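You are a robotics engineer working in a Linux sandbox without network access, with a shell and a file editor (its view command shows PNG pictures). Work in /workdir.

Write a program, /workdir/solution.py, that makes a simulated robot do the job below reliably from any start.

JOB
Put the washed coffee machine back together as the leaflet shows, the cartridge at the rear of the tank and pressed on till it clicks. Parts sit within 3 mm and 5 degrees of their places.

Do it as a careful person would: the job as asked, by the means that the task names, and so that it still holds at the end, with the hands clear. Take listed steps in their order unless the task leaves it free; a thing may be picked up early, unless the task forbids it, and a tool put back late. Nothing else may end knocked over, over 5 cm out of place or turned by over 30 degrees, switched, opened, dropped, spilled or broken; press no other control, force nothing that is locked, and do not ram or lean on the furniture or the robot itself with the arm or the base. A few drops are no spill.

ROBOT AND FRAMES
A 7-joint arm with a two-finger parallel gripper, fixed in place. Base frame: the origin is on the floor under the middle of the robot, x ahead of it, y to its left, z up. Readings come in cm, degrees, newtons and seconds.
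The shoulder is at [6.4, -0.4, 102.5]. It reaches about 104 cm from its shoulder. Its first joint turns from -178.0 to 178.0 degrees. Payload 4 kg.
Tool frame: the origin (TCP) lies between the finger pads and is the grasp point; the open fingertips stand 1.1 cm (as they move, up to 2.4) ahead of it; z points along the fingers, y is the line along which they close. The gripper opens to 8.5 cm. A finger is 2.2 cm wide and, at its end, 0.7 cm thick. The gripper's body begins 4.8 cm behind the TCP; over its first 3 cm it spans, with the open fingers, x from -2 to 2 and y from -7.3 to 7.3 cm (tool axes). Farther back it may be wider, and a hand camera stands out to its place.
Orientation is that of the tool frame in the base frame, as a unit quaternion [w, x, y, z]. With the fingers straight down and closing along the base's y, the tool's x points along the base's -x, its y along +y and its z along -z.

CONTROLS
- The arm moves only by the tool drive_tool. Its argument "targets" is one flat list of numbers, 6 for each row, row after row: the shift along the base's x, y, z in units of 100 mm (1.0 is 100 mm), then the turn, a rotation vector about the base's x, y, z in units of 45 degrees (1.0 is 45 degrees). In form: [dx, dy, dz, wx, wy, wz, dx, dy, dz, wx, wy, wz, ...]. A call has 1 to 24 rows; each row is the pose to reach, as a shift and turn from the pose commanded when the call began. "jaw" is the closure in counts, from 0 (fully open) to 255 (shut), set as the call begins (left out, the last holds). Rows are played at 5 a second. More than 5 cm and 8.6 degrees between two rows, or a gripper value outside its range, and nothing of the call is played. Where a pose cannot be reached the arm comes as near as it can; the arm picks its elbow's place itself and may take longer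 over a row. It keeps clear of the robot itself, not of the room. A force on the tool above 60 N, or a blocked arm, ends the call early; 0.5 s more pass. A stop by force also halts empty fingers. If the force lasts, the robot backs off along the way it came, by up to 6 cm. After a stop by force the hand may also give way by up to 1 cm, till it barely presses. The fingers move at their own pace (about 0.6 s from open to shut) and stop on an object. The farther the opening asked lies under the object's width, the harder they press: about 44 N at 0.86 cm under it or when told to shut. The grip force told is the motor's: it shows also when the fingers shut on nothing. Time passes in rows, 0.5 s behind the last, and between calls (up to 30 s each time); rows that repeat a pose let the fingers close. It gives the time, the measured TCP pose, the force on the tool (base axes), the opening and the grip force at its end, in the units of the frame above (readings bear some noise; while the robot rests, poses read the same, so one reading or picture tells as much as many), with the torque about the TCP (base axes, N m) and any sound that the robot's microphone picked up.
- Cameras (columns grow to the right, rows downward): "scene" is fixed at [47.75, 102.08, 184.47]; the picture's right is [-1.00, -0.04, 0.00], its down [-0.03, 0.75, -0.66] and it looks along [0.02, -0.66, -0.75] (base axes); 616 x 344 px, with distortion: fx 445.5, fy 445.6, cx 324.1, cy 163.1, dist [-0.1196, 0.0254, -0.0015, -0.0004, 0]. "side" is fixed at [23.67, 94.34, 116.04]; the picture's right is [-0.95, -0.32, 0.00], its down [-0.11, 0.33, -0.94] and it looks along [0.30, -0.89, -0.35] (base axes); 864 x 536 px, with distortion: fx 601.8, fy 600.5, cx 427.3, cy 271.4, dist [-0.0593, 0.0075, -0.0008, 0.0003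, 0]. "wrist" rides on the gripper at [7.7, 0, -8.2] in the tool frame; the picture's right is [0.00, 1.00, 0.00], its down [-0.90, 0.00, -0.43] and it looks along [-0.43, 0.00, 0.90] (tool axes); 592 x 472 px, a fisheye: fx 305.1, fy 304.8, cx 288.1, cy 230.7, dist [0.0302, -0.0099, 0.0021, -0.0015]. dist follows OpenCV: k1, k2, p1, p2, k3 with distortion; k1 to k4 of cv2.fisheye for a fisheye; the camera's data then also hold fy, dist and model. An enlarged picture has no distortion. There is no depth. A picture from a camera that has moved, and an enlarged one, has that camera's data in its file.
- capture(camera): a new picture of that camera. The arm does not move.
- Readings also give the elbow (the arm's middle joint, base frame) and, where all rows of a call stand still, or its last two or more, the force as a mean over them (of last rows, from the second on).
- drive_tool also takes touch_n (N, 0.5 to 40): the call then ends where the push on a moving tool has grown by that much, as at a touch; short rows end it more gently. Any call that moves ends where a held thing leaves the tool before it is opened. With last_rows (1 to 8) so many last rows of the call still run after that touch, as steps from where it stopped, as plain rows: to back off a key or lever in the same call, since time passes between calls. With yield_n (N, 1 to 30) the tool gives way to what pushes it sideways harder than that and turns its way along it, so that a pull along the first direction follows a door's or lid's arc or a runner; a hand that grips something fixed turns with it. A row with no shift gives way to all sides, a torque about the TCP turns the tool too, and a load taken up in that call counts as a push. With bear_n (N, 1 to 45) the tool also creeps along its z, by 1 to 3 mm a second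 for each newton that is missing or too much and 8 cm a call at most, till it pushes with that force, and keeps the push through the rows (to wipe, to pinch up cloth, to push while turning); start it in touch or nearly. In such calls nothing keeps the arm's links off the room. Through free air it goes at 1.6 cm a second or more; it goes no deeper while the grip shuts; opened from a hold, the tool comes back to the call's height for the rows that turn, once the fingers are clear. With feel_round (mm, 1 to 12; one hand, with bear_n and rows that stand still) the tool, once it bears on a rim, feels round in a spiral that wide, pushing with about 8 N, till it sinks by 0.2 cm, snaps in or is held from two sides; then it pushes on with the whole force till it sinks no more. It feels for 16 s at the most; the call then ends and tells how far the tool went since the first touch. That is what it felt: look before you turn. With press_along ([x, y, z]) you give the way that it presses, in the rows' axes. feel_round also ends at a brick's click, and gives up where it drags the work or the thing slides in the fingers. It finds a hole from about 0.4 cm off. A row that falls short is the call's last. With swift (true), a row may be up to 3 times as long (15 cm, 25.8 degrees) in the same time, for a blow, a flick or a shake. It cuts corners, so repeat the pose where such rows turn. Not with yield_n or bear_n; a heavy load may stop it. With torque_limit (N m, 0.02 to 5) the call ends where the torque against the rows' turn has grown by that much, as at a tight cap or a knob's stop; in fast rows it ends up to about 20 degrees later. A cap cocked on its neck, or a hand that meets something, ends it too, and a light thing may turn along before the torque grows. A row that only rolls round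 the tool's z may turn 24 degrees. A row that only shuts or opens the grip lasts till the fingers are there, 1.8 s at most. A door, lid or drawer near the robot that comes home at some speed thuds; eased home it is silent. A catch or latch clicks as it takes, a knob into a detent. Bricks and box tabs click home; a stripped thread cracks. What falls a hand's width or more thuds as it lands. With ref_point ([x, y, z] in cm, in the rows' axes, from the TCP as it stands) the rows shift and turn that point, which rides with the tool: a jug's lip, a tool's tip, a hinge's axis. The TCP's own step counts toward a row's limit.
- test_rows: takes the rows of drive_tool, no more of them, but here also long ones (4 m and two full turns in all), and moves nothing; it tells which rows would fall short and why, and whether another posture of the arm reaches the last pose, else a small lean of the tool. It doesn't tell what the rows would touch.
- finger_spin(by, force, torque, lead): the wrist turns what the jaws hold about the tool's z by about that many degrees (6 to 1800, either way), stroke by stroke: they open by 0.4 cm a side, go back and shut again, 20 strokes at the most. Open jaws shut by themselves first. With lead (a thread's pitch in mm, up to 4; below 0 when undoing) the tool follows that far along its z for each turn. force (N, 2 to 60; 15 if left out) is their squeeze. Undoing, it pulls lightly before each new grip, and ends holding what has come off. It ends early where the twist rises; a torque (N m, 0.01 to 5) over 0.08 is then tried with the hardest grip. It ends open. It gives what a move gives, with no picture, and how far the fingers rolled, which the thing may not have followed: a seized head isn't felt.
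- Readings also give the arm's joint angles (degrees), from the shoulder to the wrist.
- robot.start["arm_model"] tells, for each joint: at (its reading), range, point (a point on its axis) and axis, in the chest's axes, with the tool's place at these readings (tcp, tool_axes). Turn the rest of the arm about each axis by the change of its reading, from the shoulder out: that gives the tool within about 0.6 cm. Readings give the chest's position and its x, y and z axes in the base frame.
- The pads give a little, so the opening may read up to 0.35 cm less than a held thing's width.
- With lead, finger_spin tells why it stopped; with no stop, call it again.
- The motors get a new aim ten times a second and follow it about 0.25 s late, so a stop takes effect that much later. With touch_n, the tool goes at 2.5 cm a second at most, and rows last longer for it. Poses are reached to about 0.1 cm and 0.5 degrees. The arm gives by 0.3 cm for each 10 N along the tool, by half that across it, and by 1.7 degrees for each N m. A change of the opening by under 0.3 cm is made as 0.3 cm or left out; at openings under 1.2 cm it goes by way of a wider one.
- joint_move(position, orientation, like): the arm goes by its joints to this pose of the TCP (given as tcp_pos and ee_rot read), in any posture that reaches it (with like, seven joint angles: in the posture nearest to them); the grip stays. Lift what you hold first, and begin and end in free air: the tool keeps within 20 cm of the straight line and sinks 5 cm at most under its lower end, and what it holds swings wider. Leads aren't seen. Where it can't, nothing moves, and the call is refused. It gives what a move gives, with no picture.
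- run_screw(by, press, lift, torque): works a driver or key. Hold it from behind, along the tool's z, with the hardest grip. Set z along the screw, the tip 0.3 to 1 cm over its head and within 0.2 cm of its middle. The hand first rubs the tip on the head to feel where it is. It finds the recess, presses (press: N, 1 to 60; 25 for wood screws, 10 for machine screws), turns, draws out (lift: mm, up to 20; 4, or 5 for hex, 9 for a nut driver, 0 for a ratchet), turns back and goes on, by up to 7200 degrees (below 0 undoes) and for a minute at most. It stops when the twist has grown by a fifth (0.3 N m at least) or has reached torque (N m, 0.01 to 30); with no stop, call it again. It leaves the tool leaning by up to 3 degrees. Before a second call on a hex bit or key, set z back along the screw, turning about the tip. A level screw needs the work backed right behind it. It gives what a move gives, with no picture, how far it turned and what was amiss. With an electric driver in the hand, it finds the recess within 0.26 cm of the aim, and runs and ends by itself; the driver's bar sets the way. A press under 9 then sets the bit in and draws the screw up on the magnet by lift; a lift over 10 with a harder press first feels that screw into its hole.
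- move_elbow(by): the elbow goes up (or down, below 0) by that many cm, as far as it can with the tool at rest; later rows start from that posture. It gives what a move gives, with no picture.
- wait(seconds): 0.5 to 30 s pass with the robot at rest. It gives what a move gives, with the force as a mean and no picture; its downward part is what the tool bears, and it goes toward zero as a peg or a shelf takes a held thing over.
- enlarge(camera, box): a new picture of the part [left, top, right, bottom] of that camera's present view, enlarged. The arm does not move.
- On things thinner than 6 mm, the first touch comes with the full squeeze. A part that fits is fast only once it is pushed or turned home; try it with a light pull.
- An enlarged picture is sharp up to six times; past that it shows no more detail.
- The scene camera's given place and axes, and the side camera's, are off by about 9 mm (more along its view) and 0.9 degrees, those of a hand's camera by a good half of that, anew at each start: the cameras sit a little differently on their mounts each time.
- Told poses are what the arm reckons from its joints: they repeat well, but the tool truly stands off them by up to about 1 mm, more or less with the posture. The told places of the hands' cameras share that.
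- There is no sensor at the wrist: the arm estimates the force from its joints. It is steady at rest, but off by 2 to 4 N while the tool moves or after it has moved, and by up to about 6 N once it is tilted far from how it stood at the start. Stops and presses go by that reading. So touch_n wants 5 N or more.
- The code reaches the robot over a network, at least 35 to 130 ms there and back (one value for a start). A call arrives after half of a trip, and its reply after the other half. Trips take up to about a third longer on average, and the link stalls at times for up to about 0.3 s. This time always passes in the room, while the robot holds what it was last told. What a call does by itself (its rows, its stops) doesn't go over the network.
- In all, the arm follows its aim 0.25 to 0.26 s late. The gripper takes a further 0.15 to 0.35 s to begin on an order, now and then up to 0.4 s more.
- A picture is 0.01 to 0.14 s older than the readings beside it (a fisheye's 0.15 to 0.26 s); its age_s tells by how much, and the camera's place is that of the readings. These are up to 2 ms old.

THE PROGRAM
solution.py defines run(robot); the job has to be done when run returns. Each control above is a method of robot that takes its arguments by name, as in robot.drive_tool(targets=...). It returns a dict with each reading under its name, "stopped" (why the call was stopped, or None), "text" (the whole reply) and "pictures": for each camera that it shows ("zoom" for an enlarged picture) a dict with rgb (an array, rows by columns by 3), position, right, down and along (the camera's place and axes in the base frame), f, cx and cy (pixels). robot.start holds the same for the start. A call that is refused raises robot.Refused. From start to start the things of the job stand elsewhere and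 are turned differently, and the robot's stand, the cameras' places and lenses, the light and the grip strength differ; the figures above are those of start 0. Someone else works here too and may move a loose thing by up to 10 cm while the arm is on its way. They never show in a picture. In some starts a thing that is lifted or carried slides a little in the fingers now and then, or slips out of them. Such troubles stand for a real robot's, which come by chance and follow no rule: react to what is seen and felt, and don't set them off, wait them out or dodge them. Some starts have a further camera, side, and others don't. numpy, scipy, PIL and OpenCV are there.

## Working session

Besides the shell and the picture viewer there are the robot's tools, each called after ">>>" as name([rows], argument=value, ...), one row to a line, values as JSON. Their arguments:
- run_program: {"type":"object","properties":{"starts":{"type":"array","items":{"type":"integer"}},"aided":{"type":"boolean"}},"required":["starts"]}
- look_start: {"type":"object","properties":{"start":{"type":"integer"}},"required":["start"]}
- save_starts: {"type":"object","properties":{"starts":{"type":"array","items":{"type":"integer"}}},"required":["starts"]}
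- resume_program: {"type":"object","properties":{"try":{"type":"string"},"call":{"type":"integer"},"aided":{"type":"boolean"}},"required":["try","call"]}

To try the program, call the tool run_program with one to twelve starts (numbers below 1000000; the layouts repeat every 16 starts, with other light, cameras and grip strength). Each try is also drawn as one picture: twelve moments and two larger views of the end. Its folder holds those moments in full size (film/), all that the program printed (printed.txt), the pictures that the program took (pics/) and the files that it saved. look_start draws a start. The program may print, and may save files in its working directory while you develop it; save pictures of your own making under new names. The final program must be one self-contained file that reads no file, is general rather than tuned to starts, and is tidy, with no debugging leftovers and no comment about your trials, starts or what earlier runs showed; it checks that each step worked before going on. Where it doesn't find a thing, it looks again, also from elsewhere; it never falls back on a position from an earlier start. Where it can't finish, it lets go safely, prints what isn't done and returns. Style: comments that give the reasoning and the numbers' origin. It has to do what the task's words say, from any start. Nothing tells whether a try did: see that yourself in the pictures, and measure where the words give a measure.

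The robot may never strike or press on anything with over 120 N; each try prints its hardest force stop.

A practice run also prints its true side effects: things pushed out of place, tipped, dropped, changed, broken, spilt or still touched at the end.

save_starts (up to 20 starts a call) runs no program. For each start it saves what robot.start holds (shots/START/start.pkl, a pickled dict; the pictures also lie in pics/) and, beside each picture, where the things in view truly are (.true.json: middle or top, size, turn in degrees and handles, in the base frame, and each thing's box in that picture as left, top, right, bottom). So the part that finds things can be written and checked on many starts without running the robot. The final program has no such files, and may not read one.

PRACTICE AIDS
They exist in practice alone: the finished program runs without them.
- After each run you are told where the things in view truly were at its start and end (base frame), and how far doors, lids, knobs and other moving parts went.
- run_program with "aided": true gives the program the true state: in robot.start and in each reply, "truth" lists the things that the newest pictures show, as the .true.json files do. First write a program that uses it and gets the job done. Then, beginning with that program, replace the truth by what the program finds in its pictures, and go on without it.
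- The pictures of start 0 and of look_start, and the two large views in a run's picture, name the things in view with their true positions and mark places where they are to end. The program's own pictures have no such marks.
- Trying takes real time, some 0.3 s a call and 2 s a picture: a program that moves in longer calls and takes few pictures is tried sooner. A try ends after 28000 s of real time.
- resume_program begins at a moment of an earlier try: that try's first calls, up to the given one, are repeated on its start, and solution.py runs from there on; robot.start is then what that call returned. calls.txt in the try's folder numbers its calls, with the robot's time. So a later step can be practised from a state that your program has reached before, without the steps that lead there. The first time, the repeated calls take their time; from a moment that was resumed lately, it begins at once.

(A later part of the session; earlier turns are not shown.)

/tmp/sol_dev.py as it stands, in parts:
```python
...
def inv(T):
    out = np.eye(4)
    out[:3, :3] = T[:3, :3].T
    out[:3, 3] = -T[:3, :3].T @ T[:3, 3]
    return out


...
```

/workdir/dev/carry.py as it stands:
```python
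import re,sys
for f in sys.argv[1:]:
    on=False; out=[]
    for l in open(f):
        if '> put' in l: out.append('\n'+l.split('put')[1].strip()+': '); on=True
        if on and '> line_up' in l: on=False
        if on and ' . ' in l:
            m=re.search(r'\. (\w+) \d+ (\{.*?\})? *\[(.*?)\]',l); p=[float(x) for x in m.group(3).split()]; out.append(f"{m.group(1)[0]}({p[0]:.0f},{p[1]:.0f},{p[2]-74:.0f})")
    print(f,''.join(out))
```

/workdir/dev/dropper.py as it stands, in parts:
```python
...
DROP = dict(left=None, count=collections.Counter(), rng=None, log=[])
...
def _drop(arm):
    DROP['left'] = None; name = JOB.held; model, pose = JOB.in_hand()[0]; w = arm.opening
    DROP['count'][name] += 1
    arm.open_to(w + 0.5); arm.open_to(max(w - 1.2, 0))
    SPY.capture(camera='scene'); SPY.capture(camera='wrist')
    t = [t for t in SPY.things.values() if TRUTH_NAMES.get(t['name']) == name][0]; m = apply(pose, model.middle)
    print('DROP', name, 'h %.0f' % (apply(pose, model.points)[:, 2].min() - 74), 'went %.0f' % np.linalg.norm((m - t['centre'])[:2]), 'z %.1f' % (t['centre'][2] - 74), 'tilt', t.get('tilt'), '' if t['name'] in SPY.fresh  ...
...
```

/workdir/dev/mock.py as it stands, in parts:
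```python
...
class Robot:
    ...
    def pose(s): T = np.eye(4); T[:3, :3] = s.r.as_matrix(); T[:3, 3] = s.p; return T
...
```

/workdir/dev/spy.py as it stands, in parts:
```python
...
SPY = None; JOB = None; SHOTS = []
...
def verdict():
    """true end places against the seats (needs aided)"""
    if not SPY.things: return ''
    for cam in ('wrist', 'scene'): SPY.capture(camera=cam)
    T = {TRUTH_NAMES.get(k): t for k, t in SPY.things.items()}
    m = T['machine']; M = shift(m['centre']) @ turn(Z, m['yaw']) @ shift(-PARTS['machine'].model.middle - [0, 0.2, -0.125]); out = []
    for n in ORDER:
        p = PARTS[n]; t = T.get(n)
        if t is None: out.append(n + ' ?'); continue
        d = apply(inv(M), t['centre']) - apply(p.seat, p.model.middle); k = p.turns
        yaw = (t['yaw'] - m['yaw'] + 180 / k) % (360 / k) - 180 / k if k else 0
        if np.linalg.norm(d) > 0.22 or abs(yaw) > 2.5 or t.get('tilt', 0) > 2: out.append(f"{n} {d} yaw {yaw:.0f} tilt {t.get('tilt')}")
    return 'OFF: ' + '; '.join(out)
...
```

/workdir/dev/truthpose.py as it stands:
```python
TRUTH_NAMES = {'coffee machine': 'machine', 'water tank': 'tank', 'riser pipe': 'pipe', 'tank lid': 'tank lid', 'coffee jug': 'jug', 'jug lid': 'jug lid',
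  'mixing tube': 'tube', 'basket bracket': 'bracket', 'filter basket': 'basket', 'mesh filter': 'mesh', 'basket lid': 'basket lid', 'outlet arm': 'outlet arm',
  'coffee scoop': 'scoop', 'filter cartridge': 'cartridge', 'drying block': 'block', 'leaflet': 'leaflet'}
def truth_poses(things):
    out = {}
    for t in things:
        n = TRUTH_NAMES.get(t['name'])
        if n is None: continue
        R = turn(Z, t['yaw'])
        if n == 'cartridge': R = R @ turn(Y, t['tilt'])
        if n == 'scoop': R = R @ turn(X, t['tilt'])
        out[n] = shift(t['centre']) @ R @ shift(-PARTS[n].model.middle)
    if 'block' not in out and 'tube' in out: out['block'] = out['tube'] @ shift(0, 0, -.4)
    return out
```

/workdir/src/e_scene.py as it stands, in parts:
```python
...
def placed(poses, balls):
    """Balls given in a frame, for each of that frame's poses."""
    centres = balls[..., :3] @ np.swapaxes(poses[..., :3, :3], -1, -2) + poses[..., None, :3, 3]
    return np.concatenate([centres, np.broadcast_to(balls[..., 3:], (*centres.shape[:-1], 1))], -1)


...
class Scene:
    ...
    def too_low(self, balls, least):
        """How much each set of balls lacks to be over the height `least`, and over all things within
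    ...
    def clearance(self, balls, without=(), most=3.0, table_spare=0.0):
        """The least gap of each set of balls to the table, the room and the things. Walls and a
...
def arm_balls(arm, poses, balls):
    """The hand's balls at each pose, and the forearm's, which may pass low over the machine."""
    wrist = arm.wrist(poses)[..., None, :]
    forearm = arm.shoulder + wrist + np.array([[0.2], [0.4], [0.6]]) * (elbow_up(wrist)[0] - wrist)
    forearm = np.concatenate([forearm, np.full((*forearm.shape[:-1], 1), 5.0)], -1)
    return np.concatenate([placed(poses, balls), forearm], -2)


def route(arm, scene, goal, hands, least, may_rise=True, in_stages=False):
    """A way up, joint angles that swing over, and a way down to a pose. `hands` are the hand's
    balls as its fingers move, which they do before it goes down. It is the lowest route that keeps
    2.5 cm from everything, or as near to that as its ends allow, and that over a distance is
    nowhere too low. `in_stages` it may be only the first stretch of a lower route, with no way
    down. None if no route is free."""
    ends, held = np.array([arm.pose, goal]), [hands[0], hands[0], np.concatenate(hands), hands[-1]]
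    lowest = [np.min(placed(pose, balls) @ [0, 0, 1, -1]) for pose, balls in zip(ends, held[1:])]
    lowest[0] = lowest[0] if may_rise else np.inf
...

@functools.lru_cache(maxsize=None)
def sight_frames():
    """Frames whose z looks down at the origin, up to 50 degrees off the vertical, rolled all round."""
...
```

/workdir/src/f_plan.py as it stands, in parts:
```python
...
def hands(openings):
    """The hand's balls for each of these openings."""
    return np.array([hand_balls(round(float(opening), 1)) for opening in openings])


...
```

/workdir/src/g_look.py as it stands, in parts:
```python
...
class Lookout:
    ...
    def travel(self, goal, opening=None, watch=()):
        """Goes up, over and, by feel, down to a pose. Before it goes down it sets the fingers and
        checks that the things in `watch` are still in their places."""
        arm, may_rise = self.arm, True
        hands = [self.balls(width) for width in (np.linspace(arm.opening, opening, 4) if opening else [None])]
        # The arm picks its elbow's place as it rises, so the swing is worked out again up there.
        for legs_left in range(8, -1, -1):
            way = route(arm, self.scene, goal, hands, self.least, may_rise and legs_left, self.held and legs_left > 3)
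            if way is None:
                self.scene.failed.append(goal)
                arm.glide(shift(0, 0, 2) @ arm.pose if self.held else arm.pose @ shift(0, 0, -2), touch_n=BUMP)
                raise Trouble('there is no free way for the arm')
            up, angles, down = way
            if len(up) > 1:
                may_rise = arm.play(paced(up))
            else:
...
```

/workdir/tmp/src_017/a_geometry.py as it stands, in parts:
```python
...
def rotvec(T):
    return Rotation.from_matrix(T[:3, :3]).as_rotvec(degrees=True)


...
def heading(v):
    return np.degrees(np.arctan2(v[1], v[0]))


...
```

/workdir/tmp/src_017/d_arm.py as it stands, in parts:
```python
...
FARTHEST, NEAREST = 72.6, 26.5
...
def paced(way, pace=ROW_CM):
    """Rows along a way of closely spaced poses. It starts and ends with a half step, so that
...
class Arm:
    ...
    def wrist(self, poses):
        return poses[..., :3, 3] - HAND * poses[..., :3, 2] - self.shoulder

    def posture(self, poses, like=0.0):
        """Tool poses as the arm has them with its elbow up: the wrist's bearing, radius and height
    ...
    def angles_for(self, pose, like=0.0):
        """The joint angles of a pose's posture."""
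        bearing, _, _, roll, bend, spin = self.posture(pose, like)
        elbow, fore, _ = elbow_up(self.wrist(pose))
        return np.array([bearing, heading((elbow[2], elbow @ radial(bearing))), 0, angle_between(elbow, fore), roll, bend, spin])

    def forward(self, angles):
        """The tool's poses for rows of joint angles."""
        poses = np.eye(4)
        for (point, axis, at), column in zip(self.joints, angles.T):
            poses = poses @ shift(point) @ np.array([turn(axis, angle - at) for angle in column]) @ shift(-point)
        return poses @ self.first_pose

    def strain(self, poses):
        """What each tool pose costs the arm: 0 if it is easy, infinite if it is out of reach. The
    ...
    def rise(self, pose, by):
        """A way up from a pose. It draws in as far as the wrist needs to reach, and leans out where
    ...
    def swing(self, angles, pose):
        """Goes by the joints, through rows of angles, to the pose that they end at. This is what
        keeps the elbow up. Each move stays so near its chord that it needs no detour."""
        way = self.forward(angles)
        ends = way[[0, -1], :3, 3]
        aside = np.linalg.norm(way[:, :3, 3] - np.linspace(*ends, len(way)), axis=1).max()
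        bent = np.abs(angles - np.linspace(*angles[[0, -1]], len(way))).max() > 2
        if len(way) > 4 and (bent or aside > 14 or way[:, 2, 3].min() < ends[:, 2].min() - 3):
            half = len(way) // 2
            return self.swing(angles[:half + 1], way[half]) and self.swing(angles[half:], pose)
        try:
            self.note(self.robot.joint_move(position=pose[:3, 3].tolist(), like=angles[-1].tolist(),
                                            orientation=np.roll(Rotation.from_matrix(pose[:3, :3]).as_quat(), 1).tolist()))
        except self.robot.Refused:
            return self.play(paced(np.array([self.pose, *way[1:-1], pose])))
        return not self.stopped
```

```bash
cd /workdir && python3 - <<'EOF'
def sub(path, old, new):
    s=open(path).read(); assert s.count(old)==1, (path, s.count(old), old[:60]); open(path,'w').write(s.replace(old,new))
def between(path, a, b, new):
    s=open(path).read(); i=s.index(a); j=s.index(b,i); open(path,'w').write(s[:i]+new+s[j:])
E='src/e_scene.py'
between(E,"def route(","@functools.lru_cache(maxsize=None)\ndef sight_frames",'''def swing_angles(arm, scene, first, last, kind):
    """Rows of joint angles from first to last, or None if the arm can't go that way. Joints that
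    turn evenly take the hand round an 'arc'. 'straight' keeps the TCP on the chord of that;
    'round' is for a hand that swings out too far near an end of the table, and does it over the middle."""
    between = (first + last) / 2
    if kind == 'round':
        between[0] = heading(scene.table[:3, 3] - arm.shoulder)
    angles = np.concatenate([np.linspace(first, between, 21), np.linspace(between, last, 21)[1:]])
    if kind == 'straight':
        poses = arm.forward(angles)
        poses[:, :3, 3] = np.linspace(*poses[[0, -1], :3, 3], len(poses))
        for row in range(1, len(poses) - 1):
            angles[row] = arm.angles_for(poses[row], angles[row - 1, 4])
        span = np.linalg.norm(arm.wrist(poses), axis=1)
        if (np.abs(np.diff(angles, axis=0)).max() > 15 or np.any(np.abs(angles[:, 4:]) > (130, 116, 170))
                or span.max() > FARTHEST + 0.4 or span.min() < NEAREST):
            return None
    return angles


def route(arm, scene, goal, hands, least, may_rise=True, carrying=False, in_stages=False):
    """A way up, joint angles that swing over, and a way down to a pose. `hands` are the hand's
    balls as its fingers move, which they do before it goes down. It is the lowest route that keeps
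    2.5 cm from everything, or as near to that as its ends allow, and that over a distance is
    nowhere too low. `in_stages` it may be only the first stretch of a lower route, with no way
    down. None if no route is free."""
    ends, held = np.array([arm.pose, goal]), [hands[0], hands[0], np.concatenate(hands), hands[-1]]
    lowest = [np.min(placed(pose, balls) @ [0, 0, 1, -1]) for pose, balls in zip(ends, held[1:])]
    lowest[0] = lowest[0] if may_rise else np.inf
    near = np.linalg.norm((goal - arm.pose)[:2, 3]) < 6 and np.linalg.norm(rotvec(goal @ inv(arm.pose))) < 30
    heights = [0] * bool(near) + list(np.arange(least + 1.5, scene.height + 52, 3))
    kinds = {'straight': 0, 'arc': 0.2, 'round': 0.7} if carrying else {'arc': 0, 'round': 0.5}
    best, stage = (-np.inf, None, 0), None
    for (kind, worse), height in itertools.product(kinds.items(), heights):
        if best[0] > -0.15 - worse:
            break
        up, down = (arm.rise(pose, height - low if height - low > 0.7 else 0) for pose, low in zip(ends, lowest))
        angles = swing_angles(arm, scene, arm.angles if len(up) == 1 else arm.angles_for(up[-1], arm.angles[4]),
                              arm.angles_for(down[-1], arm.posture(goal)[3]), kind)
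        if angles is None:
            continue
        over = arm.forward(angles)
        legs = [np.concatenate([leg[:1], paced(leg, 2.0)]) if len(leg) > 1 else leg for leg in (up, over, down[-1:], down[::-1])]
        around = [arm_balls(arm, leg, balls) for leg, balls in zip(legs, held)]
        gaps = np.concatenate([scene.clearance(leg) for leg in around])
        gone = np.linalg.norm(np.concatenate(legs)[:, None, :3, 3] - ends[:, :3, 3], axis=-1)
        spare = gaps - np.minimum(2.5, np.min(gaps[[0, -1]] + 0.1 * gone, 1))
        if not near:
            spare[len(legs[0]):-len(legs[3])] -= 0.1 * np.concatenate([scene.too_low(leg, least) for leg in around[1:3]])
        if gaps.min() > min(0.3, gaps[0], gaps[-1]) - 0.1 and spare.min() - worse > best[0] + 0.02:
            best = (spare.min() - worse, (up, angles, down[::-1]), height)
        last_free = np.argmax(spare < -0.1) - 1 - len(legs[0])
        if in_stages and kind == 'straight' and not stage and 0 < last_free < len(legs[1]):
            end = legs[1][last_free]
            if np.linalg.norm((end - up[-1])[:2, 3]) > 6 and np.isfinite(arm.strain(end)):
                stage = ((up, angles[:1 + np.linalg.norm(over - end, axis=(1, 2)).argmin()], None), height)
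    return stage[0] if stage and stage[1] < best[2] - 4 else best[1]


''')
sub('src/g_look.py',"self.least, may_rise and legs_left, self.held and legs_left > 3)","self.least, may_rise and legs_left, self.held, legs_left > 3)")
sub('src/d_arm.py','''        bent = np.abs(angles - np.linspace(*angles[[0, -1]], len(way))).max() > 2
''','''        even = self.forward(np.linspace(*angles[[0, -1]], len(way)))
        bent = np.linalg.norm((even - way)[:, :3] * [8, 8, 8, 1], axis=(1, 2)).max() > 1.2
''')
sub('src/d_arm.py','''        keeps the elbow up. Each move stays so near its chord that it needs no detour."""''','''        keeps the elbow up. It is split up till joints that turn evenly keep within about a
        centimetre of that way, and so near each chord that the robot needs no detour."""''')
EOF
./dv; (python3 dev/mock.py 0 & python3 dev/mock.py 6; wait) | grep "calls\|Try\|done\|Error"; python3 dev/carry.py tmp/mock0/log.txt tmp/mock6/log.txt
```

```text
2340 lines
[448] calls 448 time 707.6000000000004 cpu 53
0 calls 325 pics 123 sim 708 real 53
[449] calls 449 time 722.6000000000003 cpu 59
6 calls 327 pics 122 sim 723 real 59
tmp/mock0/log.txt 
tank: d(77,21,26)j(71,16,24)j(66,10,22)j(66,9,22)d(66,9,22)
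cartridge: d(58,28,23)j(60,49,16)j(60,23,25)d(60,23,10)
cartridge: d(62,23,25)j(64,17,27)d(64,17,34)j(69,8,31)d(69,8,31)
pipe: d(48,34,19)j(56,23,26)d(56,23,28)j(61,16,31)d(61,16,37)j(65,9,37)d(65,9,34)
tank lid: d(65,35,8)j(64,25,16)d(64,25,20)j(63,18,24)d(63,18,29)j(62,9,28)d(62,9,28)
jug: d(72,-20,25)j(68,-12,21)d(68,-12,25)j(64,-4,25)d(64,-4,13)
jug lid: d(70,-44,8)j(68,-28,11)d(68,-28,18)j(66,-15,17)d(66,-15,18)j(64,-4,17)d(64,-4,16)
tube: j(52,20,17)d(52,20,29)j(55,14,28)d(55,14,35)j(64,-4,32)d(64,-4,23)
bracket: d(49,-16,14)d(49,-16,17)j(55,-8,18)j(62,-0,20)d(62,-0,23)j(65,3,21)d(65,3,21)
basket: d(42,-33,10)j(49,-26,14)d(49,-26,20)j(55,-18,21)d(55,-18,26)j(63,-9,25)d(63,-9,22)
mesh: d(60,-23,18)d(60,-23,21)j(62,-15,23)d(62,-15,27)j(64,-4,27)d(64,-4,25)
basket lid: d(59,-34,8)j(60,-27,12)d(60,-27,17)j(62,-16,20)d(62,-16,26)j(64,-4,26)d(64,-4,24)
scoop: d(56,48,20)j(60,34,8)j(50,27,19)d(50,27,10)
scoop: d(48,28,18)j(51,22,18)d(51,22,30)j(55,14,29)d(55,14,36)j(59,3,36)d(59,3,17)
outlet arm: d(48,8,29)j(65,2,27)d(65,2,27)
tmp/mock6/log.txt 
tank: d(85,18,23)j(77,13,23)d(77,13,29)j(70,7,29)j(62,1,29)d(62,1,23)
cartridge: d(63,38,23)j(84,30,21)j(62,32,28)d(62,32,10)
cartridge: d(63,34,13)d(63,34,22)j(63,21,25)j(64,8,29)d(64,8,34)j(64,2,31)d(64,2,31)
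pipe: d(50,42,20)d(50,42,23)j(57,25,28)j(65,8,33)d(65,8,38)j(67,2,38)d(67,2,34)
tank lid: d(82,29,11)d(82,29,17)j(75,20,21)j(69,10,25)d(69,10,29)j(63,2,28)d(63,2,28)
jug: d(71,-9,34)j(70,-3,34)d(67,-3,40)j(67,3,34)j(67,15,31)d(67,15,13)
jug lid: d(67,-42,8)j(67,-32,9)d(67,-32,11)j(67,-17,13)d(67,-17,23)d(67,-17,29)j(67,-1,29)j(67,16,29)d(67,16,16)
tube: j(55,29,17)d(55,29,26)j(65,18,24)j(67,15,23)d(67,15,23)
bracket: d(54,-6,29)j(58,-1,26)d(58,-1,29)j(67,7,29)d(67,7,21)
basket: d(45,-31,10)j(51,-17,14)d(51,-17,25)j(54,-9,25)d(54,-9,31)j(58,3,31)j(63,14,31)d(63,14,22)
mesh: d(64,-10,31)j(65,3,31)j(67,16,31)d(67,16,26)
basket lid: d(68,-26,8)j(68,-19,10)d(68,-19,23)j(67,-9,23)d(67,-9,29)j(67,15,29)d(67,15,24)
scoop: d(61,23,26)j(51,35,13)j(48,36,22)d(48,36,10)
scoop: d(49,35,18)d(49,35,24)j(54,30,23)d(54,30,30)j(59,24,28)d(59,24,36)j(67,8,36)d(72,8,17)
outlet arm: d(52,10,29)j(67,9,27)d(67,9,27)
```

```bash
cd /workdir
./dvd && python3 dev/mock.py 2 2>&1 | tail -5 | cut -c1-200
```

```text
2377 lines
IndexError: list index out of range

[52] 
[52] calls 52 time 79.9 cpu 3
2 calls 35 pics 15 sim 80 real 2
```

```bash
cd /workdir && python3 - <<'EOF'
s=open('dev/dropper.py').read()
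s=s.replace("    t = [t for t in SPY.things.values() if TRUTH_NAMES.get(t['name']) == name][0]; m","    if not SPY.things: return\n    t = [t for t in SPY.things.values() if TRUTH_NAMES.get(t['name']) == name][0]; m")
open('dev/dropper.py','w').write(s)
EOF
./dvd && python3 dev/mock.py 2 2>&1 | tail -5 | cut -c1-200
```

```text
2378 lines
[690] Trying again: the outlet arm has slipped out of the fingers.
[729] The coffee machine is together again.
[729] 
[729] calls 729 time 1115.1 cpu 88
2 calls 519 pics 188 sim 1115 real 86
```

>>> run_program(starts=[1000,1001,1002,1003,1004,1005,1006,1007,1008,1010,1011,1014], aided=true)

```text
start 1000: the program ran to its end; ended at 490 s after 252 calls; force stops 0; side effects: none; picture: runs/021_start1000/film.png
truly, at the start (base frame, cm): coffee machine middle [61.1, 0.8, 82.5], turned -74.0 degrees; water tank middle [59.5, 23.9, 79.0], turned -176.0 degrees; riser pipe middle [44.8, 22.8, 80.2], turned -85.0 degrees; tank lid middle [75.7, 34.5, 75.2], turned -146.0 degrees; coffee jug middle [65.9, -22.6, 78.0], turned -94.0 degrees; jug lid middle [66.0, -35.0, 75.1], turned -90.0 degrees; mixing tube middle [45.4, 15.9, 78.6], turned -85.0 degrees; basket bracket middle [42.3, -3.2, 75.4], turned -91.0 degrees; filter basket middle [38.8, -26.5, 77.0], turned 29.0 degrees; mesh filter middle [61.4, -49.8, 76.3], turned 155.0 degrees; basket lid middle [53.0, -37.2, 75.8], turned -68.0 degrees; outlet arm middle [51.3, 44.0, 75.2], turned 120.0 degrees; coffee scoop middle [38.9, 39.9, 74.9], turned 151.0 degrees; filter cartridge middle [40.5, 33.2, 75.3], turned -104.0 degrees; drying block middle [45.4, 15.9, 75.6], turned -85.0 degrees
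truly, at the end (base frame, cm): 
[53] HEARD 53 thud tank
[56] DROP tank h 17 went 0 z 5.0 tilt 0 
[56] Trying again: the tank has slipped out of the fingers.
[132] HEARD 132 thud cartridge
[132] Trying again: the cartridge has slipped out of the fingers.
[149] HEARD 149 thud cartridge
[152] DROP cartridge h 10 went 0 z 4.3 tilt 0 
[152] Trying again: the cartridge has slipped out of the fingers.
[216] DROP pipe h 22 went 0 z 17.2 tilt 0 
[216] Trying again: the pipe has slipped out of the fingers.
[241] HEARD 241 thud tank lid
[244] DROP tank lid h 20 went 19 z 2.5 tilt 0 
[244] Trying again: the tank lid has slipped out of the fingers.
[249] Trying again: no grip gets the tank lid to its place.
[249] Trying again: no grip gets the tank lid to its place.
[249] Trying again: no grip gets the tank lid to its place.
[249] Trying again: no grip gets the tank lid to its place.
[249] Trying again: no grip gets the tank lid to its place.
[249] Trying again: no grip gets the tank lid to its place.
[249] Trying again: no grip gets the tank lid to its place.
[249] Trying again: no grip gets the tank lid to its place.
[249] Stopping: trying again is of no use.
[250] Not done: tank lid, jug, jug lid, tube, bracket, basket, mesh, basket lid, scoop, outlet arm.
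[252] OFF: tank lid [-19.9   23.23 -19.17] yaw -72 tilt 0; jug [16.98 -1.84 -2.63] yaw -20 tilt 0; jug lid [30.76 -5.16 -9.9 ] yaw 0 tilt 0; tube [-23.84 -10.93  -4.2 ] yaw 0 tilt 0; bracket [ -3.93 -19.17 -13.99] yaw -17 tilt 0; basket [ 15.1  -28.96 -13.27] yaw 0 tilt 0; mesh [ 43.72 -13.66 -13.73] yaw 0 tilt 0; basket lid [ 29.3  -18.26 -18.73] yaw 0 tilt 0; scoop [-41.5   -5.36  -6.4 ] yaw -135 tilt 90; outlet arm [-42.48   2.49 -21.9 ] yaw -166 tilt 0
[252] calls 252 time 490.1 cpu 52

start 1001: the program ran to its end; ended at 779 s after 425 calls; force stops 0; side effects: none; picture: runs/021_start1001/film.png
truly, at the start (base frame, cm): coffee machine middle [64.0, 2.1, 82.5], turned -80.0 degrees; water tank middle [63.4, 24.7, 79.0], turned 97.0 degrees; riser pipe middle [51.1, 34.0, 80.2], turned -89.0 degrees; tank lid middle [62.8, 35.5, 75.2], turned -61.0 degrees; coffee jug middle [72.3, -24.5, 78.0], turned 74.0 degrees; jug lid middle [52.4, -46.1, 75.1], turned -46.0 degrees; mixing tube middle [51.2, 27.0, 78.6], turned -89.0 degrees; basket bracket middle [47.6, -12.8, 75.4], turned -91.0 degrees; filter basket middle [46.1, -28.9, 77.0], turned -10.0 degrees; mesh filter middle [48.2, 7.4, 76.3], turned 147.0 degrees; basket lid middle [59.3, -30.9, 75.8], turned 94.0 degrees; outlet arm middle [42.8, 36.7, 75.2], turned 92.0 degrees; coffee scoop middle [76.3, 25.1, 74.9], turned 96.0 degrees; filter cartridge middle [61.1, 47.0, 75.3], turned -154.0 degrees; drying block middle [51.2, 27.0, 75.6], turned -89.0 degrees
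truly, at the end (base frame, cm): coffee machine middle [64.0, 2.1, 82.5], turned -80.0 degrees; water tank middle [62.4, 10.5, 90.0], turned -80.0 degrees; riser pipe middle [62.4, 10.5, 91.2], turned 100.0 degrees; tank lid middle [62.4, 10.5, 95.6], turned -80.0 degrees; coffee jug middle [63.4, -1.5, 80.6], turned 138.0 degrees; jug lid middle [64.9, -2.8, 85.0], turned 115.0 degrees; mixing tube middle [58.3, 11.9, 99.6], turned -146.0 degrees; basket bracket middle [47.6, -12.8, 75.4], turned -91.0 degrees; filter basket middle [46.1, -28.9, 77.0], turned -10.0 degrees; mesh filter middle [48.2, 7.4, 76.3], turned 147.0 degrees; basket lid middle [57.4, -31.0, 75.9], turned 94.0 degrees; outlet arm middle [42.8, 36.7, 75.2], turned 92.0 degrees; coffee scoop middle [76.3, 25.1, 74.9], turned 96.0 degrees; filter cartridge middle [65.6, 11.1, 89.8], turned 4.0 degrees
truly, parts that move: microwave start button slides from 0 (shut) to 2 (open) mm: -0 at the start, -0 to -0 on the way, -0 at the end
[59] DROP tank h 15 went 0 z 16.0 tilt 0 
[59] Trying again: the tank has slipped out of the fingers.
[79] HEARD 79 thud cartridge
[82] DROP cartridge h 28 went 26 z 1.3 tilt 90 
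[82] Trying again: the cartridge has slipped out of the fingers.
[219] HEARD 219 thud tank lid
[222] DROP tank lid h 18 went 3 z 1.2 tilt 0 
[222] Trying again: the tank lid has slipped out of the fingers.
[238] Trying again: the tank lid has slipped out of the fingers.
[280] HEARD 280 thud jug
[283] DROP jug h 16 went 6 z 4.0 tilt 0 
[283] Trying again: the jug has slipped out of the fingers.
[376] DROP tube h 25 went 0 z 25.6 tilt 0 
[376] Trying again: the tube has slipped out of the fingers.
[422] Stopping: the tube is nowhere to be seen.
[423] Not done: tube, bracket, basket, mesh, basket lid, scoop, outlet arm.
[425] OFF: jug [-3.39 -1.22 -0.03] yaw -142 tilt 0; tube [-15.64  -3.91  16.8 ] yaw 0 tilt 0; bracket [  9.23 -18.74 -13.99] yaw -11 tilt 0; basket [ 22.42 -23.01 -13.27] yaw 0 tilt 0; mesh [-12.96 -14.64 -13.73] yaw 0 tilt 0; basket lid [ 26.45 -12.25 -18.63] yaw 0 tilt 0; scoop [-18.31  21.31  -6.4 ] yaw 176 tilt 90; outlet arm [-36.01 -14.87 -21.9 ] yaw 172 tilt 0
[425] calls 425 time 778.5 cpu 98

start 1002: the program ran to its end; ended at 597 s after 275 calls; force stops 0; side effects: none; picture: runs/021_start1002/film.png
truly, at the start (base frame, cm): coffee machine middle [59.4, -6.3, 82.5], turned -92.0 degrees; water tank middle [59.0, 15.4, 79.0], turned -98.0 degrees; riser pipe middle [42.6, 33.8, 80.2], turned -98.0 degrees; tank lid middle [72.1, 31.0, 75.2], turned 95.0 degrees; coffee jug middle [63.6, -32.6, 78.0], turned -172.0 degrees; jug lid middle [66.9, -45.8, 75.1], turned -67.0 degrees; mixing tube middle [41.7, 26.9, 78.6], turned -98.0 degrees; basket bracket middle [40.5, -17.8, 75.4], turned -147.0 degrees; filter basket middle [44.6, -32.5, 77.0], turned -70.0 degrees; mesh filter middle [42.3, 1.2, 76.3],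 turned -84.0 degrees; basket lid middle [52.9, -45.1, 75.8], turned -96.0 degrees; outlet arm middle [75.8, 15.7, 75.2], turned 81.0 degrees; coffee scoop middle [49.8, 13.2, 74.9], turned -3.0 degrees; filter cartridge middle [65.9, 40.6, 75.3], turned -52.0 degrees; drying block middle [41.7, 26.9, 75.6], turned -98.0 degrees
truly, at the end (base frame, cm): coffee machine middle [59.4, -6.3, 82.5], turned -92.0 degrees; water tank middle [59.7, 2.2, 90.0], turned -92.0 degrees; riser pipe middle [61.2, 2.2, 91.0], turned 159.0 degrees; tank lid middle [72.2, 30.8, 75.2], turned 94.0 degrees; coffee jug middle [63.6, -32.6, 78.0], turned -172.0 degrees; jug lid middle [66.9, -45.8, 75.1], turned -67.0 degrees; mixing tube middle [41.7, 26.9, 78.6], turned -98.0 degrees; basket bracket middle [40.5, -17.8, 75.4], turned -147.0 degrees; filter basket middle [44.6, -32.5, 77.0], turned -70.0 degrees; mesh filter middle [42.3, 1.2, 76.3], turned -84.0 degrees; basket lid middle [52.9, -45.1, 75.8], turned -96.0 degrees; outlet arm middle [75.8, 15.7, 75.2], turned 81.0 degrees; coffee scoop middle [49.8, 13.2, 74.9], turned -3.0 degrees; filter cartridge middle [62.9, 2.1, 89.8], turned -153.0 degrees
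truly, parts that move: microwave start button slides from 0 (shut) to 2 (open) mm: -0 at the start, -0 to -0 on the way, -0 at the end
[53] DROP tank h 11 went 0 z 5.0 tilt 0 
[53] Trying again: the tank has slipped out of the fingers.
[100] HEARD 100 thud cartridge
[103] DROP cartridge h 12 went 18 z 1.3 tilt 90 
[103] Trying again: the cartridge has slipped out of the fingers.
[212] HEARD 212 thud, thud pipe
[215] DROP pipe h 26 went 9 z 0.6 tilt 90 
[215] Trying again: the pipe has slipped out of the fingers.
[243] Trying again: the pipe has slipped out of the fingers.
[272] Trying again: no grip gets the pipe to its place.
[272] Trying again: no grip gets the pipe to its place.
[272] Trying again: no grip gets the pipe to its place.
[272] Trying again: no grip gets the pipe to its place.
[272] Trying again: no grip gets the pipe to its place.
[272] Trying again: no grip gets the pipe to its place.
[272] Trying again: no grip gets the pipe to its place.
[272] Stopping: trying again is of no use.
[273] Not done: pipe, tank lid, jug, jug lid, tube, bracket, basket, mesh, basket lid, scoop, outlet arm.
[275] OFF: pipe [-0.06  1.5  -0.2 ] yaw 0 tilt 157; tank lid [-29.02  11.5  -20.47] yaw 6 tilt 0; jug [19.3   5.12 -2.63] yaw -80 tilt 0; jug lid [34.21  8.87 -9.9 ] yaw 0 tilt 0; tube [-37.56 -18.85  -4.2 ] yaw 0 tilt 0; bracket [  9.56 -18.49 -13.99] yaw -55 tilt 0; basket [ 21.7  -13.88 -13.27] yaw 0 tilt 0; mesh [-11.9  -17.35 -13.73] yaw 0 tilt 0; basket lid [ 34.    -5.14 -18.73] yaw 0 tilt 0; scoop [-16.95  -5.07  -6.4 ] yaw 89 tilt 90; outlet arm [-20.81  15.62 -21.9 ] yaw 173 tilt 0
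[275] calls 275 time 596.5 cpu 251

start 1003: the program ran to its end; ended at 198 s after 135 calls; force stops 0; side effects: none; picture: runs/021_start1003/film.png
truly, at the start (base frame, cm): coffee machine middle [55.3, 41.6, 82.5], turned -49.0 degrees; water tank middle [39.2, 52.9, 79.0], turned 149.0 degrees; riser pipe middle [18.0, 51.6, 80.2], turned -40.0 degrees; tank lid middle [35.5, 70.0, 75.2], turned -26.0 degrees; coffee jug middle [77.2, 29.6, 78.0], turned -69.0 degrees; jug lid middle [84.6, 13.1, 75.1], turned 99.0 degrees; mixing tube middle [23.3, 47.1, 78.6], turned -40.0 degrees; basket bracket middle [47.3, 18.2, 75.4], turned -47.0 degrees; filter basket middle [59.3, 4.7, 77.0], turned -75.0 degrees; mesh filter middle [63.8, 20.8, 76.3], turned -63.0 degrees; basket lid middle [73.8, -4.2, 75.8], turned -175.0 degrees; outlet arm middle [36.6, 30.7, 75.2], turned -171.0 degrees; coffee scoop middle [6.9, 58.1, 74.9], turned 58.0 degrees; filter cartridge middle [15.4, 66.5, 75.3], turned -176.0 degrees; drying block middle [23.3, 47.1, 75.6], turned -40.0 degrees
truly, at the end (base frame, cm): coffee machine middle [55.3, 41.6, 82.5], turned -49.0 degrees; water tank middle [26.6, 55.2, 77.1], turned -130.0 degrees; riser pipe middle [18.0, 51.6, 80.2], turned -40.0 degrees; tank lid middle [35.5, 70.0, 75.2], turned -26.0 degrees; coffee jug middle [77.2, 29.6, 78.0], turned -69.0 degrees; jug lid middle [84.6, 13.1, 75.1], turned 99.0 degrees; mixing tube middle [23.3, 47.1, 78.6], turned -40.0 degrees; basket bracket middle [47.3, 18.2, 75.4], turned -47.0 degrees; filter basket middle [59.3, 4.7, 77.0], turned -75.0 degrees; mesh filter middle [63.8, 20.8, 76.3], turned -63.0 degrees; basket lid middle [73.8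, -4.2, 75.8], turned -175.0 degrees; outlet arm middle [36.6, 30.7, 75.2], turned -171.0 degrees; coffee scoop middle [6.9, 58.1, 74.9], turned 58.0 degrees; filter cartridge middle [15.4, 66.5, 75.3], turned -176.0 degrees; drying block middle [23.3, 47.1, 75.6], turned -40.0 degrees
truly, parts that move: microwave start button slides from 0 (shut) to 2 (open) mm: -0 at the start, -0 to -0 on the way, -0 at the end
[56] DROP tank h 20 went 24 z 3.1 tilt 90 
[56] Trying again: the tank has slipped out of the fingers.
[69] Trying again: the ends of the tank can't be told apart.
[78] Trying again: the ends of the tank can't be told apart.
[87] Trying again: the ends of the tank can't be told apart.
[96] Trying again: the ends of the tank can't be told apart.
[105] Trying again: the ends of the tank can't be told apart.
[114] Trying again: the ends of the tank can't be told apart.
[123] Trying again: the ends of the tank can't be told apart.
[132] Trying again: the ends of the tank can't be told apart.
[132] Stopping: trying again is of no use.
[133] Not done: tank, cartridge, pipe, tank lid, jug, jug lid, tube, bracket, basket, mesh, basket lid, scoop, outlet arm.
[135] OFF: tank [-20.59 -12.74 -12.9 ] yaw -81 tilt 90; cartridge [-36.47 -16.98 -14.4 ] yaw 0 tilt 90; pipe [-23.52 -21.59 -11.  ] yaw 0 tilt 0; tank lid [-25.92   3.69 -20.47] yaw 23 tilt 0; jug [16.59  8.66 -2.63] yaw -20 tilt 0; jug lid [35.73  3.42 -9.9 ] yaw 0 tilt 0; tube [-30.14 -20.54  -4.2 ] yaw 0 tilt 0; bracket [  9.82 -21.39 -13.99] yaw 2 tilt 0; basket [ 25.47 -21.19 -13.27] yaw 0 tilt 0; mesh [ 16.27  -7.23 -13.73] yaw 0 tilt 0; basket lid [ 41.7  -16.09 -18.73] yaw 0 tilt 0; scoop [-42.01 -20.5   -6.4 ] yaw 107 tilt 90; outlet arm [ -2.29 -21.26 -21.9 ] yaw -122 tilt 0
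[135] calls 135 time 198.0 cpu 31

start 1004: the program did not end by itself; ended at 93 s after 64 calls; force stops 0; side effects: none; picture: runs/021_start1004/film.png
truly, at the start (base frame, cm): coffee machine middle [67.9, 17.8, 82.5], turned -89.0 degrees; water tank middle [74.8, 36.7, 79.0], turned -98.0 degrees; riser pipe middle [50.2, 52.2, 80.2], turned -85.0 degrees; tank lid middle [65.5, 57.1, 75.2], turned 8.0 degrees; coffee jug middle [76.6, -3.3, 78.0], turned 8.0 degrees; jug lid middle [65.5, -34.3, 75.1], turned -176.0 degrees; mixing tube middle [50.9, 45.2, 78.6], turned -85.0 degrees; basket bracket middle [51.9, -0.4, 75.4], turned -91.0 degrees; filter basket middle [52.3, -19.1, 77.0], turned 108.0 degrees; mesh filter middle [63.0, -0.4, 76.3], turned -95.0 degrees; basket lid middle [72.4, -16.9, 75.8], turned -99.0 degrees; outlet arm middle [51.7, 23.2, 75.2], turned -140.0 degrees; coffee scoop middle [48.4, 35.6, 75.1], turned -166.0 degrees; filter cartridge middle [62.0, 42.1, 75.3], turned 67.0 degrees; drying block middle [50.9, 45.2, 75.6], turned -85.0 degrees
truly, at the end (base frame, cm): coffee machine middle [67.9, 17.8, 82.5], turned -89.0 degrees; water tank middle [74.8, 36.7, 79.0], turned -98.0 degrees; riser pipe middle [50.2, 52.2, 80.2], turned -85.0 degrees; tank lid middle [65.5, 57.1, 75.2], turned 8.0 degrees; coffee jug middle [76.6, -3.3, 78.0], turned 8.0 degrees; jug lid middle [65.5, -34.3, 75.1], turned -176.0 degrees; mixing tube middle [50.9, 45.2, 78.6], turned -85.0 degrees; basket bracket middle [51.9, -0.4, 75.4], turned -91.0 degrees; filter basket middle [52.3, -19.1, 77.0], turned 108.0 degrees; mesh filter middle [63.0, -0.4, 76.3], turned -95.0 degrees; basket lid middle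 [72.4, -16.9, 75.8], turned -99.0 degrees; outlet arm middle [51.7, 23.2, 75.2], turned -140.0 degrees; coffee scoop middle [48.4, 35.6, 75.1], turned -166.0 degrees; filter cartridge middle [62.0, 42.1, 75.3], turned 67.0 degrees; leaflet middle [98.6, -0.9, 87.3], turned -83.0 degrees

start 1005: the program ran to its end; ended at 499 s after 250 calls; force stops 0; side effects: none; picture: runs/021_start1005/film.png
truly, at the start (base frame, cm): coffee machine middle [67.3, 0.5, 82.5], turned -91.0 degrees; water tank middle [66.3, 19.5, 79.0], turned -74.0 degrees; riser pipe middle [49.3, 29.8, 80.2], turned -81.0 degrees; tank lid middle [53.2, 3.8, 75.2], turned 150.0 degrees; coffee jug middle [79.6, -21.8, 78.0], turned 171.0 degrees; jug lid middle [76.7, -43.4, 75.1], turned 121.0 degrees; mixing tube middle [50.3, 22.9, 78.6], turned -81.0 degrees; basket bracket middle [52.4, -11.7, 75.4], turned -92.0 degrees; filter basket middle [52.9, -26.2, 77.0], turned -81.0 degrees; mesh filter middle [64.2, -22.4, 76.3], turned -95.0 degrees; basket lid middle [62.1, -42.0, 75.8], turned -143.0 degrees; outlet arm middle [78.1, 26.6, 75.2], turned 112.0 degrees; coffee scoop middle [79.3, 7.9, 74.9], turned -45.0 degrees; filter cartridge middle [60.4, 46.3, 75.3], turned -41.0 degrees; drying block middle [50.3, 22.9, 75.6], turned -81.0 degrees
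truly, at the end (base frame, cm): coffee machine middle [67.3, 0.5, 82.5], turned -91.0 degrees; water tank middle [67.3, 9.0, 90.0], turned -90.0 degrees; riser pipe middle [67.3, 8.9, 91.2], turned 179.0 degrees; tank lid middle [67.3, 8.9, 95.6], turned 90.0 degrees; coffee jug middle [75.0, -27.1, 77.6], turned -153.0 degrees; jug lid middle [76.7, -43.4, 75.1], turned 121.0 degrees; mixing tube middle [50.3, 22.9, 78.6], turned -81.0 degrees; basket bracket middle [52.4, -11.7, 75.4], turned -92.0 degrees; filter basket middle [52.9, -26.2, 77.0], turned -81.0 degrees; mesh filter middle [64.2, -22.4, 76.3], turned -95.0 degrees; basket lid middle [62.1, -42.0, 75.8], turned -143.0 degrees; outlet arm middle [78.1, 26.6, 75.2], turned 112.0 degrees; coffee scoop middle [79.3, 7.9, 74.9], turned -45.0 degrees; filter cartridge middle [70.5, 8.9, 89.8], turned -34.0 degrees
truly, parts that move: microwave start button slides from 0 (shut) to 2 (open) mm: -0 at the start, -0 to -0 on the way, -0 at the end
[81] HEARD 81 thud cartridge
[84] DROP cartridge h 12 went 7 z 1.3 tilt 90 
[84] Trying again: the cartridge has slipped out of the fingers.
[190] HEARD 190 thud tank lid
[193] DROP tank lid h 24 went 6 z 1.2 tilt 0 
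[193] Trying again: the tank lid has slipped out of the fingers.
[243] DROP jug h 13 went 14 z 3.6 tilt 90 
[243] Trying again: the jug has slipped out of the fingers.
[247] Trying again: no grip gets the jug to its place.
[247] Trying again: no grip gets the jug to its place.
[247] Trying again: no grip gets the jug to its place.
[247] Trying again: no grip gets the jug to its place.
[247] Trying again: no grip gets the jug to its place.
[247] Trying again: no grip gets the jug to its place.
[247] Trying again: no grip gets the jug to its place.
[247] Trying again: no grip gets the jug to its place.
[247] Stopping: trying again is of no use.
[248] Not done: jug, jug lid, tube, bracket, basket, mesh, basket lid, scoop, outlet arm.
[250] OFF: jug [20.63  8.18 -3.03] yaw -62 tilt 90; jug lid [38.73 10.16 -9.9 ] yaw 0 tilt 0; tube [-27.1  -17.39  -4.2 ] yaw 0 tilt 0; bracket [  9.86 -14.68 -13.99] yaw -1 tilt 0; basket [ 21.95 -13.93 -13.27] yaw 0 tilt 0; mesh [ 17.95  -2.7  -13.73] yaw 0 tilt 0; basket lid [ 37.58  -4.46 -18.73] yaw 0 tilt 0; scoop [-5.41 17.07 -6.4 ] yaw 46 tilt 90; outlet arm [-24.53  10.34 -21.9 ] yaw -157 tilt 0
[250] calls 250 time 499.3 cpu 72

start 1006: the program ran to its end; ended at 203 s after 134 calls; force stops 0; side effects: none; picture: runs/021_start1006/film.png
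truly, at the start (base frame, cm): coffee machine middle [68.9, -3.2, 82.5], turned -88.0 degrees; water tank middle [71.7, 20.4, 79.0], turned 69.0 degrees; riser pipe middle [60.5, 30.1, 80.2], turned -93.0 degrees; tank lid middle [56.7, 43.0, 75.2], turned 159.0 degrees; coffee jug middle [77.4, -27.1, 78.0], turned 20.0 degrees; jug lid middle [79.6, -43.4, 75.1], turned -172.0 degrees; mixing tube middle [60.1, 23.1, 78.6], turned -93.0 degrees; basket bracket middle [52.6, -10.9, 75.4], turned -76.0 degrees; filter basket middle [50.3, -37.6, 77.0], turned -121.0 degrees; mesh filter middle [62.3, -24.7, 76.3], turned -82.0 degrees; basket lid middle [63.5, -45.7, 75.8], turned 175.0 degrees; outlet arm middle [80.1, 5.1, 75.2], turned -93.0 degrees; coffee scoop middle [47.8, 7.1, 74.9], turned 28.0 degrees; filter cartridge middle [48.5, 19.5, 75.3], turned -24.0 degrees; drying block middle [60.1, 23.1, 75.6], turned -93.0 degrees
truly, at the end (base frame, cm): coffee machine middle [68.9, -3.2, 82.5], turned -88.0 degrees; water tank middle [81.0, 30.6, 76.9], turned -42.0 degrees; riser pipe middle [60.5, 30.1, 80.2], turned -93.0 degrees; tank lid middle [56.7, 43.0, 75.2], turned 159.0 degrees; coffee jug middle [77.4, -27.1, 78.0], turned 20.0 degrees; jug lid middle [79.6, -43.4, 75.1], turned -172.0 degrees; mixing tube middle [60.1, 23.1, 78.6], turned -93.0 degrees; basket bracket middle [52.6, -10.9, 75.4], turned -76.0 degrees; filter basket middle [50.3, -37.6, 77.0], turned -121.0 degrees; mesh filter middle [62.3, -24.7, 76.3], turned -82.0 degrees; basket lid middle [63.5, -45.7, 75.8], turned 175.0 degrees; outlet arm middle [80.1, 5.1, 75.2], turned -93.0 degrees; coffee scoop middle [47.8, 7.1, 74.9], turned 28.0 degrees; filter cartridge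 middle [48.5, 19.5, 75.3], turned -24.0 degrees; drying block middle [60.1, 23.1, 75.6], turned -93.0 degrees
truly, parts that move: microwave start button slides from 0 (shut) to 2 (open) mm: -0 at the start, -0 to -0 on the way, -0 at the end
[51] HEARD 51 thud tank
[54] DROP tank h 15 went 15 z 2.9 tilt 90 
[54] Trying again: the tank has slipped out of the fingers.
[67] Trying again: the ends of the tank can't be told apart.
[76] Trying again: the ends of the tank can't be told apart.
[85] Trying again: the ends of the tank can't be told apart.
[94] Trying again: the ends of the tank can't be told apart.
[103] Trying again: the ends of the tank can't be told apart.
[112] Trying again: the ends of the tank can't be told apart.
[122] Trying again: the ends of the tank can't be told apart.
[131] Trying again: the ends of the tank can't be told apart.
[131] Stopping: trying again is of no use.
[132] Not done: tank, cartridge, pipe, tank lid, jug, jug lid, tube, bracket, basket, mesh, basket lid, scoop, outlet arm.
[134] OFF: tank [-24.86  13.27 -13.1 ] yaw 46 tilt 90; cartridge [-14.9 -22.8 -14.4] yaw 0 tilt 90; pipe [-25.07  -7.23 -11.  ] yaw 0 tilt 0; tank lid [-38.1  -10.58 -20.47] yaw 67 tilt 0; jug [17.35  7.66 -2.63] yaw 108 tilt 0; jug lid [35.55  9.29 -9.9 ] yaw 0 tilt 0; tube [-31.59  -7.88  -4.2 ] yaw 0 tilt 0; bracket [  4.53 -16.56 -13.99] yaw 12 tilt 0; basket [ 28.73 -19.79 -13.27] yaw 0 tilt 0; mesh [ 16.26  -7.35 -13.73] yaw 0 tilt 0; basket lid [ 37.29  -6.88 -18.73] yaw 0 tilt 0; scoop [ -8.83 -15.53  -6.4 ] yaw 116 tilt 90; outlet arm [ -6.15  11.48 -21.9 ] yaw -5 tilt 0
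[134] calls 134 time 203.1 cpu 28

start 1007: the program ran to its end; ended at 561 s after 250 calls; force stops 0; side effects: none; picture: runs/021_start1007/film.png
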